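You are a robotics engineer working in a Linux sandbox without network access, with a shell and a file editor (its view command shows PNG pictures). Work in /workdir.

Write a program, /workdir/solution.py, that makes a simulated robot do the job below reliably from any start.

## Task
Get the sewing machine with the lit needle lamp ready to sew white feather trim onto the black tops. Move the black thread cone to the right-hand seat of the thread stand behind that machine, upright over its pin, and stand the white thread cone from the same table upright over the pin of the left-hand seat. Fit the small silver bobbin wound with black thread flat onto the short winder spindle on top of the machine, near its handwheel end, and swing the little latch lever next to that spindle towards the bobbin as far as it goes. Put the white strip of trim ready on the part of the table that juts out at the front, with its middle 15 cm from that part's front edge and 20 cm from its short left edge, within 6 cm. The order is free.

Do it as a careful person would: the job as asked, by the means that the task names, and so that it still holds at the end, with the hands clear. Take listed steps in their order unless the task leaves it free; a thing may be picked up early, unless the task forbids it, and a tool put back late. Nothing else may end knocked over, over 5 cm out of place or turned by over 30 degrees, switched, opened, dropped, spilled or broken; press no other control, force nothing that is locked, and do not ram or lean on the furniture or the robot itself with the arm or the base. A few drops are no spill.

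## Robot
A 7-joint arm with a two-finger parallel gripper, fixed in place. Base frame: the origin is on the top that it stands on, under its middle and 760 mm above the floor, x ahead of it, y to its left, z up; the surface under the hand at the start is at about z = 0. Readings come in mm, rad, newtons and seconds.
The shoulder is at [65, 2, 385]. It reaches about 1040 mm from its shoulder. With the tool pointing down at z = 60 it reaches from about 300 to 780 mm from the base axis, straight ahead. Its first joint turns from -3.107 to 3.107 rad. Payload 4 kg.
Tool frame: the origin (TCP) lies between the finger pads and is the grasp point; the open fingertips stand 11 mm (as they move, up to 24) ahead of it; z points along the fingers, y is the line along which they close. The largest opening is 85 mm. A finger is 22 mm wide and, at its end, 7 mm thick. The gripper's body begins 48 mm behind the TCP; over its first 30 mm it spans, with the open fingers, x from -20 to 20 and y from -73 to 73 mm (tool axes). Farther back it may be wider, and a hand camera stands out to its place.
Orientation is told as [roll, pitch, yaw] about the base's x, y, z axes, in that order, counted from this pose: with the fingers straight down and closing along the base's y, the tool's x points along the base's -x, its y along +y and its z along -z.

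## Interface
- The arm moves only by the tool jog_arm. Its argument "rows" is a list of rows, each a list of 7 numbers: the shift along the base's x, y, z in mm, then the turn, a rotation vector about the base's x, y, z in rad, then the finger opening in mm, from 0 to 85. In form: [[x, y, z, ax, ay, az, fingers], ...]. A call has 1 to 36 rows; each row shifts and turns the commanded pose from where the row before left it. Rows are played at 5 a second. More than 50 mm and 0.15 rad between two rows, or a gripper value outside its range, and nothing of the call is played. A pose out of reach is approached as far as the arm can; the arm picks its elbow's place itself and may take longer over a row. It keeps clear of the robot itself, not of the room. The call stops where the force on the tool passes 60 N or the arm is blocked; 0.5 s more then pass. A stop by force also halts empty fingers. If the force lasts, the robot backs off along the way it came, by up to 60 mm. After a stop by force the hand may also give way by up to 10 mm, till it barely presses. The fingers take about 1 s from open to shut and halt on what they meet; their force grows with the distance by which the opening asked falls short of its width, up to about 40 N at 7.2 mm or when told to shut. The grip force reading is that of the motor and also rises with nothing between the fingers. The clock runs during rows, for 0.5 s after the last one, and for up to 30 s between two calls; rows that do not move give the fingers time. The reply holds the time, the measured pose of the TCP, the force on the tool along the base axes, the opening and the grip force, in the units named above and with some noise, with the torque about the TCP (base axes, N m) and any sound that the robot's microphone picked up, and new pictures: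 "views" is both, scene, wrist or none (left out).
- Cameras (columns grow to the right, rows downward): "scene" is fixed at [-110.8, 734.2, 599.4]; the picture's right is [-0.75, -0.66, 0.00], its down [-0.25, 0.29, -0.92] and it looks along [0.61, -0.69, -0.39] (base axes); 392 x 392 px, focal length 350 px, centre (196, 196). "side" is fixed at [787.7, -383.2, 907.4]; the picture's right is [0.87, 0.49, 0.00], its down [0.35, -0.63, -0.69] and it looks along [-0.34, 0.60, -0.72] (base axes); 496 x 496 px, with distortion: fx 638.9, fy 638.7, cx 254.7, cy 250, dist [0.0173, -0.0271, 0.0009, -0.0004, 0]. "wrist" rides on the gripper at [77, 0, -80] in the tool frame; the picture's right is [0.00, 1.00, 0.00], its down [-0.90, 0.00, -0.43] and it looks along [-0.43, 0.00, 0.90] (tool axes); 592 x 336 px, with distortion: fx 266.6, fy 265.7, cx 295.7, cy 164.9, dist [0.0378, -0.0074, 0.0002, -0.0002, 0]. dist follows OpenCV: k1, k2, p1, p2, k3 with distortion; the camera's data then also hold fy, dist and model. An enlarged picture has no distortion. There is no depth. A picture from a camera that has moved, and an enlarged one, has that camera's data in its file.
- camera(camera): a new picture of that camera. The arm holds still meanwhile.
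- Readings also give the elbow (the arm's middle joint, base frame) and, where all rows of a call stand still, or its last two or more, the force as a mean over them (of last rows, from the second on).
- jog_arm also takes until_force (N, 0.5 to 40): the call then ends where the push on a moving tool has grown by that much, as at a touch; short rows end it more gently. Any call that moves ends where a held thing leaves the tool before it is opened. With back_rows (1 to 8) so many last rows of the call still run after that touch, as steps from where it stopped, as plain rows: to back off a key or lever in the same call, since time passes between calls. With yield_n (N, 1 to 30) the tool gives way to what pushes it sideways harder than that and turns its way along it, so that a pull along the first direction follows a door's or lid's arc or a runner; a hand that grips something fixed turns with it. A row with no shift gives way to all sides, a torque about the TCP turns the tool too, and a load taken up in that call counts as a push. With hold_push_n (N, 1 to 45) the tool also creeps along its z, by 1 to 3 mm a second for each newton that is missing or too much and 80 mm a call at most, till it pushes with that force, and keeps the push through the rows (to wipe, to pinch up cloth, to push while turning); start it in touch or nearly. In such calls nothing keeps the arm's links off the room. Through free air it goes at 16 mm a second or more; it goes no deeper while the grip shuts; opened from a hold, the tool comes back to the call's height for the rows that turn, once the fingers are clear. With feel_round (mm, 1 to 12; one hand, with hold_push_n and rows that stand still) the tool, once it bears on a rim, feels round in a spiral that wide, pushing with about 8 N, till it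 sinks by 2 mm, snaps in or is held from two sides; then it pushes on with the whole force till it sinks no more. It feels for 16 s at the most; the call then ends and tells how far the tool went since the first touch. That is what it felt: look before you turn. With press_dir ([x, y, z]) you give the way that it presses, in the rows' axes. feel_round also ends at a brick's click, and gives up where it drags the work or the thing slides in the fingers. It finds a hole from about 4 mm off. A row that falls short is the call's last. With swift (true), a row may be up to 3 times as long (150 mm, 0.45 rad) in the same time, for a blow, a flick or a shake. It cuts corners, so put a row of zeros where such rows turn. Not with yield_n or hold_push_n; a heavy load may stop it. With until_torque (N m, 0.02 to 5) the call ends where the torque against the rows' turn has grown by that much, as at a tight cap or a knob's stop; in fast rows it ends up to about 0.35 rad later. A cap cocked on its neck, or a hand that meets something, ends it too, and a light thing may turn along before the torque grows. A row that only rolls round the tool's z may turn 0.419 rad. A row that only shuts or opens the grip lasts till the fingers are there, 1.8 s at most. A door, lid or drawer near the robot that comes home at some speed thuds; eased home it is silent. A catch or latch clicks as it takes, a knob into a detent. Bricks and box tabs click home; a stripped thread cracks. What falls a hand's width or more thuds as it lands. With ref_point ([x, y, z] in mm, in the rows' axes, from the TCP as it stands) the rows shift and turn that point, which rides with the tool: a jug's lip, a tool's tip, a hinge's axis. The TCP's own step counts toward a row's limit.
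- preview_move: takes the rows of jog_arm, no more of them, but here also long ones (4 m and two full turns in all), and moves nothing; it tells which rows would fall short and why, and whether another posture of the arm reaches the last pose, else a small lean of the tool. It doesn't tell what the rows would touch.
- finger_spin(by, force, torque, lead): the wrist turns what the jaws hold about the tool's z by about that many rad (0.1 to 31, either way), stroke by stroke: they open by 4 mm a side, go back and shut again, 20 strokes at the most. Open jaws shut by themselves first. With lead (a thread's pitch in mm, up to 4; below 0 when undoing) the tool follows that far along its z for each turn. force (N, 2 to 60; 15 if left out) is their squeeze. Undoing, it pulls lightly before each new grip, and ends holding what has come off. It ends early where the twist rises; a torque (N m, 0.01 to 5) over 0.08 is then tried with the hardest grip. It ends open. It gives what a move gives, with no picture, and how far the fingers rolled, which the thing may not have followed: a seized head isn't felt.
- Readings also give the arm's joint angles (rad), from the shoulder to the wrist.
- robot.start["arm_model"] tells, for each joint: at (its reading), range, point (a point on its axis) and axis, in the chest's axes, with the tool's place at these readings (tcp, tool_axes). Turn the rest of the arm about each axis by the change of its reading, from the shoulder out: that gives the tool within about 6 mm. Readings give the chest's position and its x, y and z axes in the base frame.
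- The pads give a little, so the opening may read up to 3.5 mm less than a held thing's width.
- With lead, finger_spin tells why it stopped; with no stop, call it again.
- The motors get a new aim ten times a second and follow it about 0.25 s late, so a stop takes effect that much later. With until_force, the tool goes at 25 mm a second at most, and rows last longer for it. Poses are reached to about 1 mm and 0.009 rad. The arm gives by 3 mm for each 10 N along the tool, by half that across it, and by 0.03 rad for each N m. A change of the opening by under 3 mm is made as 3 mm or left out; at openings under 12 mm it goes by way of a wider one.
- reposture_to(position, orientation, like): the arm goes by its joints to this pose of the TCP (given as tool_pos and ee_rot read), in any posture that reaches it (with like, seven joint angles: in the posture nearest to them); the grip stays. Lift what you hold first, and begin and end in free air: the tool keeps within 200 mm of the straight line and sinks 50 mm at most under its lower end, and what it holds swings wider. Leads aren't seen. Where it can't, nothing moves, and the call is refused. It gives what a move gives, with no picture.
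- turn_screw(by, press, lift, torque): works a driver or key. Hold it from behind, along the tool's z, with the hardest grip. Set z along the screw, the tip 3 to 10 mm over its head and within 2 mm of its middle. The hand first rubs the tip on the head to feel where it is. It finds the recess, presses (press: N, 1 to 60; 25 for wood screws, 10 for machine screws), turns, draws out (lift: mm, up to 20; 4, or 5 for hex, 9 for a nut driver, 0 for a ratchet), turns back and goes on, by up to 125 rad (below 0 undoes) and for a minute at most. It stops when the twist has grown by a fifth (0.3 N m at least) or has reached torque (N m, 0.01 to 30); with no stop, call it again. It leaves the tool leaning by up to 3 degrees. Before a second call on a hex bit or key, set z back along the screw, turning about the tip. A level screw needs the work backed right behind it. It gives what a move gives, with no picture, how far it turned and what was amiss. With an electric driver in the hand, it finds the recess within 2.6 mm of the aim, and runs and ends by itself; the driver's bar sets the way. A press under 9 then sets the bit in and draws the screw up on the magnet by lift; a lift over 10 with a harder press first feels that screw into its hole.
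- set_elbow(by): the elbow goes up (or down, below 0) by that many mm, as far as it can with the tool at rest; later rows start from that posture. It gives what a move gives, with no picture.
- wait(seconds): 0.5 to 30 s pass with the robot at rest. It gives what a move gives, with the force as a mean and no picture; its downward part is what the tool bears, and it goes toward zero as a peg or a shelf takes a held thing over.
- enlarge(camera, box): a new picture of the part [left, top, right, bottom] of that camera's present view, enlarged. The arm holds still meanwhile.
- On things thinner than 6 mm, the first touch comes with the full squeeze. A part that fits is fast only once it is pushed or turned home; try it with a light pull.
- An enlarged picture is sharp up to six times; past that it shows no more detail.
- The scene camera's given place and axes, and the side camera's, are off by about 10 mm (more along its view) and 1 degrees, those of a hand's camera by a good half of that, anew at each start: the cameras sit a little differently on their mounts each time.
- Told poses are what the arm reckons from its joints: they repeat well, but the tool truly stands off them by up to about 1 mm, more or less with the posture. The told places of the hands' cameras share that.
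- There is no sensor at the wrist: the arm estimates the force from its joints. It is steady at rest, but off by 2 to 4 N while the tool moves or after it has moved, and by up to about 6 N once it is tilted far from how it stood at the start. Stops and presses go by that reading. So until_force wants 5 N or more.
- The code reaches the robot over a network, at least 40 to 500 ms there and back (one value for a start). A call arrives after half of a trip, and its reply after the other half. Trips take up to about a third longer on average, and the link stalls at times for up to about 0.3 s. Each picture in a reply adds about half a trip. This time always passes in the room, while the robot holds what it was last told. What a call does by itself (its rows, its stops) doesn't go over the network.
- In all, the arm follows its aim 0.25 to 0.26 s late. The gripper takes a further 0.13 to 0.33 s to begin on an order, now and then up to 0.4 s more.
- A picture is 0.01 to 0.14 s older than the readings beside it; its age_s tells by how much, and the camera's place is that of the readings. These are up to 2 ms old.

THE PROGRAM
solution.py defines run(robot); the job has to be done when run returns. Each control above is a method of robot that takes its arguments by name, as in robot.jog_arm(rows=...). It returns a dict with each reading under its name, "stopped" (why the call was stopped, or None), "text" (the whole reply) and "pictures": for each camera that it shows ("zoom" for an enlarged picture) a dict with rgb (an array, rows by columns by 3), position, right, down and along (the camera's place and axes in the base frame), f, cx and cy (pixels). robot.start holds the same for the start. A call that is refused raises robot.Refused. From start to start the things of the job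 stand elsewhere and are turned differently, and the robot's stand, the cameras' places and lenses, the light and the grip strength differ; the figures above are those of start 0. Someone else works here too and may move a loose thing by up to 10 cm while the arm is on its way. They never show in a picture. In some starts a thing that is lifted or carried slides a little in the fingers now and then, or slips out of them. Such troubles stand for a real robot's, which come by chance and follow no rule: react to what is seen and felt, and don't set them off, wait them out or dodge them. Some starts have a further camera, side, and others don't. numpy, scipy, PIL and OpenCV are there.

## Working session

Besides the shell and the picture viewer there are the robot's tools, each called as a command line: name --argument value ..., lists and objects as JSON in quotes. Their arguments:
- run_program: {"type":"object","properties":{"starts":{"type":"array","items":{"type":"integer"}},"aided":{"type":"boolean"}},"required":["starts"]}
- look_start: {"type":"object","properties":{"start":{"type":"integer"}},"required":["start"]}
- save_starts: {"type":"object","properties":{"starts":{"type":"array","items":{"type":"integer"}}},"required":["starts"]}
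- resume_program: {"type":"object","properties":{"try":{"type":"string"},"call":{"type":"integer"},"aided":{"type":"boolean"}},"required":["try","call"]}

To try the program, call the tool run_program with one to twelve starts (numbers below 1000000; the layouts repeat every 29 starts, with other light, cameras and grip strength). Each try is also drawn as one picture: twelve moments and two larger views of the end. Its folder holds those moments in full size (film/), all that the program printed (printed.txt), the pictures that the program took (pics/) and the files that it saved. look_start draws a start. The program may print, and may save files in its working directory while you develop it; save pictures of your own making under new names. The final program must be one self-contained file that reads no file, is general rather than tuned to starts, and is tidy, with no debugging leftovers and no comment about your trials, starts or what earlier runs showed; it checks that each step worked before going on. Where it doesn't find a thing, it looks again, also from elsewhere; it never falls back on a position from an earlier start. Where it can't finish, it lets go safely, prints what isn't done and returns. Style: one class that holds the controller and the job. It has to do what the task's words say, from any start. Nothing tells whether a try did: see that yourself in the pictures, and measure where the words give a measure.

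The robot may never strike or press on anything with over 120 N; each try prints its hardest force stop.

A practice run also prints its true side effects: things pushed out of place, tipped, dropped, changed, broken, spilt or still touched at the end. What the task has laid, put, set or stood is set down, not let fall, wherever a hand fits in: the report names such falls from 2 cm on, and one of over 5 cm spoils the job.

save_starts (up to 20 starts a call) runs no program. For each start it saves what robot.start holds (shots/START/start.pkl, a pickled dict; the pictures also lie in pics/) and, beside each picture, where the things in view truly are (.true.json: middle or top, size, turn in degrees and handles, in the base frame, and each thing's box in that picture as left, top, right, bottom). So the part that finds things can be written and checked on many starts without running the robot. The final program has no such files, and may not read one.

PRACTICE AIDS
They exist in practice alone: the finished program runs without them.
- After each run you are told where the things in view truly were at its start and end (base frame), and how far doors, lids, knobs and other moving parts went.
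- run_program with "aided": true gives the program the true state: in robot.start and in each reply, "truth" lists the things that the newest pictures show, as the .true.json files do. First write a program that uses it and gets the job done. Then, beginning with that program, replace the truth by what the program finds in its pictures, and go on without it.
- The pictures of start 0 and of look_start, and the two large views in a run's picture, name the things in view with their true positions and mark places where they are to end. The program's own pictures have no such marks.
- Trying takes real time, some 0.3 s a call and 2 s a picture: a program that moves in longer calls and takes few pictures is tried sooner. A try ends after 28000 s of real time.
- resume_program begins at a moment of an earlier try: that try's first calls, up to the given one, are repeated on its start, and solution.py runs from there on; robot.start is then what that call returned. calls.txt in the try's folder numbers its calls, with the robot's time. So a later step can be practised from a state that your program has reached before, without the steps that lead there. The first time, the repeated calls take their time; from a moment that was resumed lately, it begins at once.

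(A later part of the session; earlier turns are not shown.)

```bash
cd /workdir; cat src/a_head.py src/b_move.py src/c_geom.py
```

```text
"""Gets the sewing machine ready: two thread cones, the bobbin, its latch and the trim.

Lengths are in mm, angles in degrees unless they are named otherwise, and places
in the robot's base frame. Everything is found with the camera on the hand.
"""
import itertools
from types import SimpleNamespace

import cv2
import numpy as np
from scipy.optimize import least_squares
from scipy.spatial.transform import Rotation

UP = np.array([0.0, 0.0, 1.0])
FLAT = np.array([1.0, 1.0, 0.0])

# The robot.
FINGERS_DOWN = np.diag([-1.0, 1.0, -1.0])
LENS_ON_TOOL = np.array([77.0, 0.0, -80.0])
LENS_AXES = np.array([[0.0, 1.0, 0.0], [-0.902, 0.0, -0.431], [-0.431, 0.0, 0.902]]).T
SHOULDER = np.array([62.0, 0.0, 385.0])
WRIST_BEHIND_TCP = 310.0
WRIST_REACH = (305.0, 715.0)
LAST_JOINT_GAP = 12.0        # the last joint cannot bring the tool's yaw this near to the arm's own
WIDE_OPEN, FINGER_WIDTH = 85.0, 22.0
ROBOT_FOOT = 135.0           # half the width of the plate that it stands on
MOUNT_SPREAD = np.array([5.0, 5.0, 9.0, 0.008, 0.008, 0.008])
HOME, HOME_YAW = np.array([390.0, 240.0, 520.0]), -45.0
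HOME_JOINTS = [0.6, 0.1, 0.0, 1.4, 0.0, 1.6, 1.8]
TRAVEL_HEIGHT = 340.0
TURNING_PLACE = np.array([450.0, 260.0, 390.0])      # every yaw is in reach here

# The things of the job.
CONE_HEIGHT = 115.0
CONE_TAPER = 0.2             # mm of width for each mm of height
TUBE_RADIUS, TUBE_HEIGHT = 14.0, 111.3      # the green tube's end, and its middle's height over the cone's foot
LYING_CONE_HEIGHT, LYING_CONE_TILT = 28.0, 97.0      # of its middle over the table, and from upright
SEAT_RADIUS, SEAT_PIN_HEIGHT = 52.0, 70.0
BOBBIN_RADIUS, BOBBIN_HEIGHT, BOBBIN_HOLE_RADIUS = 10.5, 9.0, 3.15
WINDER_RADIUS, SPINDLE_HEIGHT = 12.9, 11.0
BOBBIN_PLAY = 0.6            # how far off the spindle's axis the bobbin still slips on
LATCH_LENGTH, LATCH_WIDTH = 42.0, 6.5
TRIM_WIDTH = 30.0
MACHINE_FRONT, MACHINE_END = 60.0, 200.0      # the hand keeps so far in front of the winder, or to its right

# How they are handled.
CONE_LEAN, CONE_OPENING, CONE_GRIP_HEIGHT, CONE_CLEARANCE = 30.0, 82.0, 77.0, 150.0
POLE_DETOUR = 100.0          # cones pass this far in front of the seats, clear of the stand's pole
BOBBIN_LEAN, BOBBIN_OPENING, BOBBIN_GRIP_HEIGHT = 8.0, 36.0, 4.4      # the fingertips' height over its underside
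STEEP_LEAN = 27.0            # keeps the hand off the machine when the fingers work close in front of it
TRIM_OPENING, TRIM_PUSH = 50.0, 6.0      # mm and N
TRIM_PLACE, TRIM_TOLERANCE = (200.0, 150.0), 30.0      # from the jutting part's left edge and from its front edge
# Views of the winder: yaw from the arm's own, lean, distance, and angle above the lens's axis.
WINDER_VIEWS = ((-69, 12, 160, 8), (-30, 26, 160, 20), (-50, 3, 280, -12), (-110, -29, 210, 21),
                (-205, -8, 290, 21), (-230, 0, 160, 21), (-250, -29, 190, -12))


def unit(vector):
    return vector / np.linalg.norm(vector, axis=-1, keepdims=True)


def heading(yaw):
    """The level unit vector (or vectors) at this yaw."""
    yaw = np.radians(yaw)
    return np.stack([np.cos(yaw), np.sin(yaw), np.zeros_like(yaw)], -1)


def yaw_of(vector):
    return float(np.degrees(np.arctan2(vector[1], vector[0])))


def wrapped(angle, period=360.0):
    return (angle + period / 2) % period - period / 2


def level_distance(a, b):
    return float(np.linalg.norm((a - b)[:2]))


def attitude(yaw, lean=0.0):
    """The tool's axes with the fingers down, leaning so that they point towards yaw."""
    return Rotation.from_euler("ZY", [yaw, -lean], degrees=True).as_matrix() @ FINGERS_DOWN


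class Job:
    """Holds the controller and does the job.

    A step that goes wrong raises RuntimeError; it is then begun again with a fresh look.
    """

    def __init__(self, robot):
        self.robot = robot
        self.held = None             # the opening with which a thing was gripped, while it is in the hand
        self.trail = []              # the poses that the held thing has come by
        self.mount = np.zeros(6)     # shift and turn of the hand camera from its told pose, in its own axes
        self.read(robot.start)
        self.opening = WIDE_OPEN     # the opening asked for
        self.yaw, self.lean = self.angles[0], -self.angles[1]      # the attitude asked for
        lens = robot.start["pictures"]["wrist"]
        self.focal, self.centre = lens["f"], np.array([lens["cx"], lens["cy"]])
        self.frame = np.array(lens["rgb"].shape[1::-1], float)
        self.corner = self.back = self.left = None    # the jutting part's front left corner, and the table's axes
        self.facing = None           # the yaw that faces the table's back
        self.winder = None           # the middle of the winder's disc
        self.latch_at_rest = None    # the yaw of the latch before it is swung
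        self.latch_force = 18.0      # N; each further push is firmer
        self.seats = {}              # the middle of each seat's top
        self.seats_seen_free = set()
        self.last_seen = {}

    # ------------------------------------------------------------------ moving

    def read(self, reply):
        """Takes in the readings of a reply, and notices a thing that has left the hand."""
        self.tcp = np.array(reply["tool_pos"], float)
        self.axes = Rotation.from_euler("xyz", reply["ee_rot"]).as_matrix() @ FINGERS_DOWN
        self.angles = np.degrees(reply["ee_rot"][::-1])
        self.joints = np.array(reply["joint angles"], float)
        joint_yaw = yaw_of(self.tcp) + np.degrees(self.joints[6]) - 180
        self.angles[0] = joint_yaw + wrapped(self.angles[0] - joint_yaw)
        self.width = max(float(reply["gripper_width"]), 0.0)
        self.stopped = reply.get("stopped")
        if self.held is not None and (self.width < 0.4 * self.held or "left the tool" in (self.stopped or "")):
            self.held = None
            raise RuntimeError("it slipped out of the fingers")

    def tip_length(self, opening=None):
        """How far the fingertips stand ahead of the TCP."""
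        opening = self.width if opening is None else opening
        return 24.0 - 13.0 * (min(opening, WIDE_OPEN) / WIDE_OPEN) ** 2.6

    def tips_at(self, spot, yaw, lean):
        """The TCP's place that puts the tips of nearly shut fingers at spot."""
        return spot - attitude(yaw, lean)[:, 2] * self.tip_length(2 * BOBBIN_RADIUS)

    @staticmethod
    def in_reach(position, yaw, lean):
        wrist = position - WRIST_BEHIND_TCP * attitude(yaw, lean)[:, 2] - SHOULDER
        return (WRIST_REACH[0] < np.linalg.norm(wrist) < WRIST_REACH[1]
                and abs(wrapped(yaw - yaw_of(wrist))) > LAST_JOINT_GAP)

    def first_in_reach(self, positions, attitudes):
        """The first of these (yaw, lean) pairs with which the hand gets to all of the positions."""
        for yaw, lean in attitudes:
            if all(self.in_reach(position, yaw, lean) for position in positions):
                return yaw, lean
        raise RuntimeError("it is out of reach")

    @staticmethod
    def over(position, height, yaw, lean):
        """The place at this height over position, drawn in towards the robot where it is out of reach."""
        wrist = position * FLAT + UP * height - WRIST_BEHIND_TCP * attitude(yaw, lean)[:, 2] - SHOULDER
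        excess = np.linalg.norm(wrist[:2]) - np.sqrt(WRIST_REACH[1] ** 2 - wrist[2] ** 2)
        return position * FLAT + UP * height - unit(wrist * FLAT) * max(excess, 0)

    def jog(self, position, yaw=None, lean=None, step=45.0, **options):
        """Goes straight to a pose, turning the way that the last joint's range allows."""
        if yaw is not None:
            self.yaw = yaw_of(position) - 180 + wrapped(yaw - yaw_of(position) + 180)
        if lean is not None:
            self.lean = lean
        while True:
            shift, turn = position - self.tcp, np.array([self.yaw, -self.lean, 0.0]) - self.angles
            count = int(max(1, np.ceil(np.linalg.norm(shift) / step), np.ceil(np.linalg.norm(turn) / 7)))
            frames = Rotation.from_euler("ZYX", np.linspace(self.angles, self.angles + turn, count + 1), degrees=True)
            rows = [[*(shift / count).tolist(), *roll.tolist(), self.opening]
                    for roll in (frames[1:] * frames[:-1].inv()).as_rotvec()[:36]]
            begun = self.tcp, self.angles
            self.read(self.robot.jog_arm(rows=rows, **options))
            stuck = np.linalg.norm(self.tcp - begun[0]) + np.linalg.norm(self.angles - begun[1]) < 10
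            if count <= 36 or self.stopped or stuck:
                return

    def move(self, position, yaw=None, lean=None, step=45.0):
        """Goes straight to a pose through free air."""
        self.jog(position, yaw, lean, step)
        if self.stopped or np.linalg.norm(self.tcp - position) > 12:
            raise RuntimeError(f"the hand did not get to {np.round(position)} ({self.stopped or 'out of reach'})")
        self.trail.append((self.tcp, self.yaw, self.lean))

    def travel(self, position, yaw, lean):
        """Goes to a pose by a way that stays above the things on the table and above the machine."""
        turn = yaw_of(position) - 180 + wrapped(yaw - yaw_of(position) + 180) - self.angles[0]
        far = level_distance(self.tcp, position) > 130 or abs(turn) > 45
        height = TRAVEL_HEIGHT if far else min(max(self.tcp[2], position[2]), TRAVEL_HEIGHT)
        if self.tcp[2] < height - 30:
            self.jog(self.over(self.tcp, height, self.yaw, self.lean))
        if abs(turn) > 100:
            self.jog(TURNING_PLACE, self.angles[0] + turn / 2, 0.0)
        if position[2] < height - 30:
            self.jog(self.over(position, height, yaw, lean), yaw, lean)
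        self.move(position, yaw, lean)

    def touch(self, position, force=6.0, step=3.0):
        """Goes slowly towards a place and tells whether it met something on the way."""
        self.jog(position, step=step, until_force=force)
        return bool(self.stopped)

    def fingers(self, opening):
        self.opening = float(opening)
        self.read(self.robot.jog_arm(rows=[[0, 0, 0, 0, 0, 0, self.opening]] * 2))

    def grasp(self, least, most):
        """Shuts the fingers on a thing whose width lies in this range."""
        self.fingers(0)
        if not least <= self.width <= most:
            raise RuntimeError(f"the fingers shut to {self.width:.1f} mm")
        self.held, self.trail = self.width, [(self.tcp, self.yaw, self.lean)]

    def release(self, opening):
        self.held = None
        self.fingers(opening)

    def take_posture(self):
        """Brings the arm into the elbow-up posture from which all of the work is reached."""
        if self.tcp[2] < TRAVEL_HEIGHT:
            self.jog(self.over(self.tcp, TRAVEL_HEIGHT, self.yaw, self.lean))
        for shift, turn in (((0, 0, 0), 0), ((0, 80, -40), -90), ((60, 60, -60), -45)):
            self.jog(HOME + shift, HOME_YAW + turn, 0.0)
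            try:
                self.read(self.robot.reposture_to(position=HOME.tolist(), like=HOME_JOINTS,
                                                  orientation=[0, 0, float(np.radians(HOME_YAW))]))
            except self.robot.Refused:
                self.read(self.robot.set_elbow(by=150))
            else:
                self.yaw = HOME_YAW
                return

    # ------------------------------------------------------------------ looking

    def look(self):
        return self.as_view(self.robot.camera(camera="wrist")["pictures"]["wrist"])

    def look_closely(self, target, half):
        """An enlarged picture that shows at least half mm to each side of target."""
        lens = SimpleNamespace(origin=self.tcp + self.axes @ LENS_ON_TOOL, axes=self.axes @ LENS_AXES,
                               focal=self.focal, centre=self.centre)
        rows = half * self.focal / np.linalg.norm(target - lens.origin)
        size = self.frame / 2 * np.clip(2 * rows / self.frame[1], 1 / 6, 0.9)
        middle = np.clip(self.project(lens, target), size, self.frame - size)
        box = [int(round(edge)) for edge in (*(middle - size), *(middle + size))]
        return self.as_view(self.robot.enlarge(camera="wrist", box=box)["pictures"]["zoom"])

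    def viewpoint(self, target, yaw, lean, distance, above=5.0, aside=0.0):
        """The TCP's place from which target shows so far away, so many degrees above and beside the lens's axis."""
        sight = unit(np.array([np.tan(np.radians(aside)), -np.tan(np.radians(above)), 1.0]))
        return target - attitude(yaw, lean) @ (LENS_ON_TOOL + LENS_AXES @ sight * distance)

    def look_from(self, position, yaw, lean):
        self.travel(position, yaw, lean)
        return self.look()

    def look_from_each(self, positions, leans):
        """Views from these places, facing the table's back, each with the first of the leans that is in reach."""
        views = []
        for position in positions:
            lean = next((lean for lean in leans if self.in_reach(position, self.facing, lean)), None)
            if lean is not None:
                views.append(self.look_from(position, self.facing, lean))
        return views

    def look_down_on(self, spot, shifts=(-60, 60)):
        """Wide views of the table round spot, from high up and from places apart along the table."""
        return self.look_from_each([spot * FLAT + self.left * shift + self.back * 20 + UP * 400 for shift in shifts],
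                                   (-15, 0, 15, -30))

    # ------------------------------------------------------------------ pictures and their geometry

    def as_view(self, picture):
        """A hand camera's picture without distortion, with a mask of what the fingers leave free."""
        focal = np.array([picture["f"], picture.get("fy", picture["f"])], float)
        centre = np.array([picture["cx"], picture["cy"]], float)
        rgb = np.asarray(picture["rgb"], np.float32)
        free = np.ones(rgb.shape[:2], np.float32)
        if "dist" in picture:
            lens = np.array([[focal[0], 0, centre[0]], [0, focal[1], centre[1]], [0, 0, 1]])
            rgb, free = (cv2.undistort(a, lens, np.asarray(picture["dist"], float)) for a in (rgb, free))
        axes = Rotation.from_matrix(np.array([picture[k] for k in ("right", "down", "along")], float).T)
        view = SimpleNamespace(rgb=rgb, grey=rgb.mean(2), free=free, focal=focal, centre=centre,
                               origin=np.array(picture["position"], float), axes=axes.as_matrix())
        for side in (-1, 1):
            inner = self.width / 2 - 1
            corners = np.array([[x, side * (inner + y), z] for x in (-14, 14) for y, z in
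                                ((0, self.tip_length() + 3), (16, self.tip_length() + 3), (0, -30), (48, -30))])
            outline = self.project(view, self.tcp + corners @ self.axes.T)
            cv2.fillConvexPoly(free, cv2.convexHull(outline.astype(np.int32)), 0)
        return view

    def lens_pose(self, view, mount=None):
        """Place and axes of the camera, corrected by how it truly sits on its mount."""
        mount = self.mount if mount is None else mount
        return view.origin + view.axes @ mount[:3], view.axes @ Rotation.from_rotvec(mount[3:]).as_matrix()

    def project(self, view, points):
        origin, axes = self.lens_pose(view)
        seen = (points - origin) @ axes
        return seen[..., :2] / np.maximum(seen[..., 2:], 1.0) * view.focal + view.centre

    def ray(self, view, pixels, mount=None):
        origin, axes = self.lens_pose(view, mount)
        flat = (np.asarray(pixels, float) - view.centre) / view.focal
        return origin, unit(np.concatenate([flat, np.ones_like(flat[..., :1])], -1) @ axes.T)

    def on_level(self, view, pixels, height):
        """Where the rays through these pixels meet the level plane at this height."""
        origin, along = self.ray(view, pixels)
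        return origin + along * (height - origin[2]) / np.minimum(along[..., 2:], -1e-3)

    def triangulate(self, sightings):
        """The point nearest to the rays of (view, pixel) pairs, and by how much they miss it at most."""
        rays = [self.ray(view, pixel) for view, pixel in sightings]
        across = [np.eye(3) - np.outer(along, along) for _, along in rays]
        point = np.linalg.lstsq(sum(across), sum(m @ origin for m, (origin, _) in zip(across, rays)), rcond=None)[0]
        return point, max(np.linalg.norm(m @ (point - origin)) for m, (origin, _) in zip(across, rays))

    def sample(self, view, points, layer=None):
        """A layer of the view (grey, if none is given) at a 2-D array of points, and which of them show."""
        pixels = self.project(view, points).astype(np.float32)
        values = cv2.remap(view.grey if layer is None else layer, pixels, None, cv2.INTER_LINEAR,
                           borderMode=cv2.BORDER_REPLICATE)
        return values, cv2.remap(view.free, pixels, None, cv2.INTER_LINEAR) > 0.99

    @staticmethod
    def grid(centre, half, pitch):
        """A level square of points round centre; columns go along x and rows along y."""
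        steps = np.arange(-half, half + pitch / 2, pitch)
        x, y = np.meshgrid(steps, steps)
        return np.asarray(centre, float) + np.stack([x, y, np.zeros_like(x)], -1)

    def ring_map(self, view, points, pitch, radii):
        """For each point of a grid, how well the edges round it follow circles of these radii (up to 1)."""
        grey, shows = self.sample(view, points)
        grey = cv2.GaussianBlur(np.log(grey + 15), (0, 0), 0.8)
        gx, gy = (cv2.Sobel(grey, cv2.CV_32F, *order) / 8 for order in ((1, 0), (0, 1)))
        weight = cv2.erode(shows.astype(np.float32), np.ones((5, 5))) / (gx * gx + gy * gy + 0.012 ** 2)
        half = int(max(radii) / pitch) + 3
        x, y = np.meshgrid(*[np.arange(-half, half + 1.0)] * 2)
        ring = sum(np.exp(-(np.hypot(x, y) - radius / pitch) ** 2) for radius in radii)
        ring, turn = ring / ring.sum(), 2 * np.arctan2(y, x)
        return (cv2.filter2D((gx * gx - gy * gy) * weight, -1, ring * np.cos(turn), borderType=cv2.BORDER_CONSTANT)
                + cv2.filter2D(2 * gx * gy * weight, -1, ring * np.sin(turn), borderType=cv2.BORDER_CONSTANT))

    def sweep_for_rings(self, views, centre, half, pitch, heights, radii, count):
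        """The level rings that all views agree on best, as (score, centre) pairs, best first."""
        points = self.grid(centre * FLAT, half, pitch)
        scores = np.array([np.min([self.ring_map(view, points + UP * height, pitch, radii) for view in views], 0)
                           for height in heights])
        best, level = scores.max(0), scores.argmax(0)
        found = []
        for _ in range(count):
            row, column = np.unravel_index(best.argmax(), best.shape)
            found.append((float(best[row, column]), points[row, column] + UP * heights[level[row, column]]))
            cv2.circle(best, (int(column), int(row)), int(1.5 * max(radii) / pitch), -1.0, -1)
        return found

    def fit_circle(self, view, centre, radius, slack, outward=0, contrast=0.05):
        """Fits a level circle to the edges within slack of the given one.

        outward is 1 where it must get brighter outwards, -1 where darker and 0 for either.
        Gives the centre (at the given height), the radius and the share of the rim that was seen.
        """
        spokes = heading(np.arange(0.0, 360.0, 5.0))
        pixel = np.linalg.norm(centre - view.origin) / view.focal[0]
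        reach = np.arange(max(radius - slack, 0.3 * radius), radius + slack, pixel / 2)
        grey, shows = self.sample(view, centre + spokes[:, None] * reach[:, None])
        grey = cv2.GaussianBlur(np.sqrt(grey / 128), (0, 0), sigmaX=2.0, sigmaY=0.01)
        slope = np.gradient(grey, axis=1) * 6
        slope = (slope * outward if outward else np.abs(slope)) * shows
        middle = slope[:, 1:-1]
        spoke, step = np.nonzero((middle > contrast) & (middle >= slope[:, :-2]) & (middle > slope[:, 2:])
                                 & shows[:, :-2] & shows[:, 2:])
        if len(spoke) < 12:
            return centre, radius, 0.0
        before, peak, after = (slope[spoke, step + k] for k in range(3))
        distance = reach[step + 1] + pixel / 4 * (before - after) / (before - 2 * peak + after)
        edges = spokes[spoke, :2] * distance[:, None]
        tolerance = max(0.7 * pixel, 0.022 * radius)
        shifts = self.grid(np.zeros(3), slack, max(tolerance, slack / 20)).reshape(-1, 3)[:, :2]
        distances = np.linalg.norm(edges - shifts[:, None], axis=2)
        sizes = radius * np.array([0.94, 0.97, 1.0, 1.03, 1.06])
        votes = np.array([np.exp(-((distances - size) / (2 * tolerance)) ** 2) @ np.minimum(peak, 4 * contrast)
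                          for size in sizes])
        size, shift = np.unravel_index(votes.argmax(), votes.shape)
        fit = least_squares(lambda c: np.append(np.linalg.norm(edges - c[:2], axis=1) - c[2], 0.2 * (c[2] - radius)),
                            [*shifts[shift], sizes[size]], loss="arctan", f_scale=tolerance)
        agreeing = np.unique(spoke[np.abs(fit.fun[:-1]) < 1.5 * tolerance])
        return centre + [*fit.x[:2], 0], float(fit.x[2]), len(agreeing) / len(spokes)
```

```bash
cd /workdir; cat src/d_see.py
```

```text
    # ------------------------------------------------------------------ what the pictures show

    def table_in(self, view):
        """The table's yaw and the front left corner of its jutting part, or None."""
        pitch = 2.5
        points = self.grid(view.origin * FLAT, 650, pitch)
        grey, shows = self.sample(view, points)
        dark = (grey < 0.55 * np.percentile(grey[shows], 75)) & shows
        floor = cv2.morphologyEx(dark.astype(np.uint8), cv2.MORPH_OPEN, np.ones((15, 15)))
        inside = cv2.erode(shows.astype(np.uint8), np.ones((7, 7))) > 0
        rim = (cv2.dilate(floor, np.ones((3, 3))) > floor) & ~dark & inside
        smooth = cv2.GaussianBlur(floor.astype(np.float32), (0, 0), 2.5)
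        inward = -np.stack([cv2.Sobel(smooth, cv2.CV_32F, 1, 0), cv2.Sobel(smooth, cv2.CV_32F, 0, 1), 0 * smooth], -1)
        spots, inward = points[rim], unit(inward[rim] + 1e-9)

        def longest_line(spots, inward, normal):
            spots = spots[inward @ normal > 0.95]
            offsets = spots @ normal
            return max((spots[np.abs(offsets - offset) < 6] for offset in offsets[::4]), key=len, default=spots)

        front = max((longest_line(spots, inward, heading(yaw)) for yaw in np.arange(-135.0, 45.0, 1.5)), key=len)
        if len(front) * pitch < 350:
            return None
        back = np.linalg.svd((front - front.mean(0))[:, :2], full_matrices=False)[2][1]
        back = np.append(back, 0) * np.sign(back @ (view.origin - front.mean(0))[:2])
        left, depth = np.cross(UP, back), (spots - front.mean(0)) @ back
        jutting = (depth > 15) & (depth < 130) & (np.abs(spots @ left - (front @ left).max()) < 60)
        side = longest_line(spots[jutting], inward[jutting], -left)
        if len(side) * pitch < 60:
            return None
        return yaw_of(back), back * (front @ back).mean() + left * (side @ left).mean()

    def tubes_in(self, view):
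        """The green card tubes that stick out of thread cones: the pixel of each, and the angle that it spans."""
        rgb = cv2.GaussianBlur(view.rgb, (0, 0), 0.7)
        white = np.median(rgb[view.grey >= np.percentile(view.grey, 70)], 0)
        red, green, blue = (rgb / white).transpose(2, 0, 1)
        greenness = green - np.maximum(red, blue)
        peak = cv2.dilate(greenness, np.ones((9, 9)))
        mask = (greenness > np.maximum(0.35 * peak, 0.035)).astype(np.uint8)
        blocked = cv2.dilate((view.free < 0.99).astype(np.uint8), np.ones((3, 3)), borderValue=1,
                             borderType=cv2.BORDER_CONSTANT)
        tubes = []
        for outline in cv2.findContours(cv2.morphologyEx(mask, cv2.MORPH_CLOSE, np.ones((3, 3))),
                                        cv2.RETR_EXTERNAL, cv2.CHAIN_APPROX_NONE)[0]:
            moments, (columns, rows) = cv2.moments(cv2.convexHull(outline)), outline[:, 0].T
            if moments["m00"] > 25 and peak[rows, columns].max() > 0.06 and not blocked[rows, columns].any():
                pixel = np.array([moments["m10"], moments["m01"]]) / moments["m00"]
                rays = self.ray(view, outline[:, 0])[1]
                tubes.append(SimpleNamespace(pixel=pixel, angle=np.linalg.norm(rays[:, None] - rays, axis=2).max()))
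        return tubes

    def colour_of(self, views, top):
        """The colour of the thread on an upright cone with its tube at top."""
        shades = []
        for view in views:
            around = heading(yaw_of(view.origin - top) + np.arange(-40.0, 41.0, 10.0))
            depths = np.arange(10.0, 50.0, 5.0)[:, None, None]
            rgb, shows = self.sample(view, top - UP * depths + around * (19 + 0.12 * depths), view.rgb)
            shades.extend(rgb[shows] / np.percentile(view.grey, 70))
        if not shades:
            return None
        shade = np.median(shades, 0)
        if shade.max() < 0.3:
            return "black"
        return "white" if shade.min() > 0.7 * shade.max() else "coloured"

    def cones_in(self, views):
        """The cones whose tubes show in two views: the tube's middle and the thread's colour."""
        cones = []
        for first, second in itertools.combinations(views, 2):
            for a, b in itertools.product(self.tubes_in(first), self.tubes_in(second)):
                tube, miss = self.triangulate([(first, a.pixel), (second, b.pixel)])
                widths = np.array([a.angle, b.angle]) * np.linalg.norm(tube - [first.origin, second.origin], axis=1)
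                if miss < 4 and np.all(np.abs(widths / (2 * TUBE_RADIUS) - 1) < 0.25):
                    cones.append(SimpleNamespace(tube=tube, colour=self.colour_of([first, second], tube)))
        return cones

    def upright_cones_in(self, views, colour):
        """The tubes of the cones of this colour that stand on the table or higher."""
        return [cone.tube for cone in self.cones_in(views)
                if cone.colour == colour and cone.tube[2] > 0.8 * TUBE_HEIGHT]

    def tube_ends_in(self, view):
        """The ends of card tubes that lie on the open table: the width and the place of each, narrowest first."""
        ends = [(tube.angle, self.on_level(view, tube.pixel, LYING_CONE_HEIGHT)) for tube in self.tubes_in(view)]
        ends = [(angle * np.linalg.norm(end - view.origin), end) for angle, end in ends if self.is_open(end, 40)]
        return sorted(ends, key=lambda end: end[0])

    def lying_cone_in(self, view):
        """A cone that lies on its side: its middle and the yaw from its tip to its foot; or None."""
        for (narrow, tip), (wide, foot) in itertools.combinations(self.tube_ends_in(view), 2):
            if wide > 1.2 * narrow and 0.8 < level_distance(tip, foot) / CONE_HEIGHT < 1.1:
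                return (tip + foot) / 2, yaw_of(foot - tip)
        return None

    def dark_spots_in(self, view, height):
        """Dark spots no larger than a bobbin on a bright surface, darkest first."""
        grey = cv2.GaussianBlur(view.grey, (0, 0), 0.8)
        size = int(1.2 * 2 * BOBBIN_RADIUS * view.focal[0] / (view.origin[2] - height)) | 1
        around = cv2.morphologyEx(grey, cv2.MORPH_CLOSE, np.ones((size, size)))
        depth = (around - grey) / np.percentile(view.grey, 70) * view.free
        count, labels, boxes, _ = cv2.connectedComponentsWithStats((depth > 0.15).astype(np.uint8))
        spots = []
        for label in range(1, count):
            if boxes[label, 2:4].max() <= 1.6 * size:
                rows, columns = np.nonzero(labels == label)
                weights = depth[rows, columns]
                pixel = np.array([columns @ weights, rows @ weights]) / weights.sum()
                spots.append((weights.max(), self.on_level(view, pixel, height)))
        return [spot for _, spot in sorted(spots, key=lambda entry: -entry[0])
                if self.is_open(spot) and level_distance(spot, view.origin) < 280]

    def bobbin_in(self, view, guess, slack):
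        """A flat bobbin near guess, or None: the middle of its top face, at guess's height and as its size tells."""
        pitch = max(0.2, np.linalg.norm(guess - view.origin) / view.focal[0])
        points = self.grid(guess, slack + BOBBIN_RADIUS + 2, pitch)
        scales = (0.9, 0.95, 1.0, 1.05, 1.1)
        holes, rims = (np.array([self.ring_map(view, points, pitch, [radius * scale]) for scale in scales])
                       for radius in (BOBBIN_HOLE_RADIUS, BOBBIN_RADIUS))
        best = np.unravel_index((holes + rims).argmax(), holes.shape)
        if holes[best] + rims[best] < 0.8 or min(holes[best], rims[best]) < 0.18:
            return None
        for radius, outward, contrast in ((BOBBIN_HOLE_RADIUS, 1, 0.015), (BOBBIN_RADIUS, 0, 0.01)):
            top, seen, share = self.fit_circle(view, points[best[1:]], radius * scales[best[0]], 1.2, outward, contrast)
            if share > 0.6:
                origin = self.lens_pose(view)[0]
                return SimpleNamespace(top=top, by_size=origin + (top - origin) * radius / seen)
        return None

    def bobbin_edge_in(self, view, guess):
        """A bobbin on its edge near guess, known by its sharp dark band of thread: its middle and axle; or None."""
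        pitch = 0.4
        points, offsets = self.grid(guess * FLAT + UP * BOBBIN_RADIUS, 24, pitch), self.grid(np.zeros(3), 14, pitch)
        shade = np.log(cv2.GaussianBlur(self.sample(view, points)[0], (0, 0), 1.0) + 5)

        def rise(outward, inner, outer, aside):
            """By how much it gets brighter from so far to so far outward of each point."""
            dark, bright = ((np.abs(offsets @ outward - at) < 0.7)
                            & (np.abs(offsets @ np.cross(UP, outward) - aside) < 3) for at in (inner, outer))
            return cv2.filter2D(shade, -1, bright / bright.sum() - dark / dark.sum(), borderType=cv2.BORDER_REPLICATE)

        bands = []
        for axle in heading(np.arange(0.0, 180.0, 5.0)):
            sides = [rise(way, 2.7, 4.7, aside) for way in (axle, -axle) for aside in (-6, 0, 6)]
            ends = [2 * rise(np.cross(UP, way), 7, 13, 0) for way in (axle, -axle)]
            contrast = np.min(sides + ends, 0)
            bands.append((contrast.max(), points[np.unravel_index(contrast.argmax(), contrast.shape)], axle))
        contrast, middle, axle = max(bands, key=lambda band: band[0])
        return (middle, axle) if contrast > 0.4 else None

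    def latch_in(self, view):
        """The dark bar next to the winder: its free end, which points to the front, and its direction; or None."""
        pitch = 0.5
        points = self.grid(self.winder + UP * SPINDLE_HEIGHT, 65, pitch)
        grey, shows = self.sample(view, points)
        shade = np.where(shows, np.clip(grey / np.median(grey[shows]), 0.5, 1.0), 1.0).astype(np.float32)
        near = np.abs(np.linalg.norm(points - points.mean((0, 1)), axis=2) - 30) < 15
        offsets = self.grid(np.zeros(3), LATCH_LENGTH / 2 + 6, pitch)
        bars = []
        for way in heading(self.facing + 180 + np.arange(-50.0, 51.0)):
            beyond = np.maximum(np.abs(offsets @ way) - LATCH_LENGTH / 2,
                                np.abs(offsets @ np.cross(UP, way)) - LATCH_WIDTH / 2)
            bar, margin = beyond < 0, (beyond > 0.5) & (beyond < 3.5)
            contrast = cv2.filter2D(shade, -1, margin / margin.sum() - bar / bar.sum()) * near
            middle = points[np.unravel_index(contrast.argmax(), contrast.shape)]
            bars.append((contrast.max(), middle + way * LATCH_LENGTH / 2, way))
        contrast, end, way = max(bars, key=lambda bar: bar[0])
        return (end, way) if contrast > 0.12 else None

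    def trim_in(self, view):
        """The white strip on the open table, known by its two sharp edges: its middle, yaw and length; or None."""
        pitch = 2.0
        points = self.grid(view.origin * FLAT, min(2.2 * view.origin[2], 520), pitch)
        blue, shows = self.sample(view, points, view.rgb[..., 2])
        shade = np.log(cv2.GaussianBlur(blue, (0, 0), 0.7) + 5)
        dark = (cv2.dilate(shade, np.ones((9, 9))) - shade > 0.7) | (blue < 0.4 * np.percentile(view.rgb[..., 2], 70))
        known = cv2.erode((shows & ~dark).astype(np.float32), np.ones((5, 5)))
        offsets = self.grid(np.zeros(3), TRIM_WIDTH + 4, pitch)

        def sharp_drop(outward):
            """By how much it gets darker half a width away, less the slope that a soft shadow would have there."""
            beyond, aside = offsets @ outward - TRIM_WIDTH / 2, np.abs(offsets @ np.cross(UP, outward))
            bands = [(aside < 9) & (np.abs(beyond - at) < 2) for at in (-11, -5, 5, 11)]
            kernel = sum(weight * band / band.sum() for weight, band in zip((-5 / 6, 11 / 6, -11 / 6, 5 / 6), bands))
            return cv2.filter2D(shade, -1, kernel) * (cv2.filter2D(known, -1, sum(bands) / np.sum(bands)) > 0.99)

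        drop = np.max([np.minimum(sharp_drop(way), sharp_drop(-way)) for way in heading(np.arange(0.0, 180, 15))], 0)
        spine = (drop > 0.04) & (drop > 0.6 * cv2.dilate(drop, np.ones((15, 15)))) & self.is_open(points, 45)
        count, labels = cv2.connectedComponents(cv2.dilate(spine.astype(np.uint8), np.ones((9, 9))))
        strips = []
        for label in range(1, count):
            part = spine & (labels == label)
            spots = points[part]
            way = np.linalg.svd(spots - spots.mean(0), full_matrices=False)[2][0]
            along = spots @ way
            middle = np.mean([spots[np.abs(along - at) < 10].mean(0) for at in np.unique(along.round(-1))], 0)
            distances = np.linalg.norm(spots - middle, axis=1)
            spot = spots[distances < distances.min() + 20].mean(0)
            if 120 < np.ptp(along) < 300 and self.is_open(spot):
                strips.append(SimpleNamespace(middle=middle, spot=spot, yaw=yaw_of(way), length=np.ptp(along),
                                              weight=drop[part].sum()))
        return max(strips, key=lambda strip: strip.weight, default=None)

    def is_open(self, points, margin=0.0):
        """Which points lie on the open table: in front of the machine, or beside its handwheel end."""
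        ahead, beside = (self.winder - points) @ self.back, (self.winder - points) @ self.left
        return (((points - self.corner) @ self.back > 5) & ((points - self.corner) @ self.left < 150)
                & (ahead + margin > np.where(beside > MACHINE_END, 0, MACHINE_FRONT))
                & (np.abs(points[..., :2]).max(-1) > ROBOT_FOOT - margin) & (points[..., 0] > 0))

    def on_table(self, from_left, from_front, height=0.0):
        """The point so far from the jutting part's left edge and from its front edge."""
        return self.corner - self.left * from_left + self.back * from_front + UP * height
```

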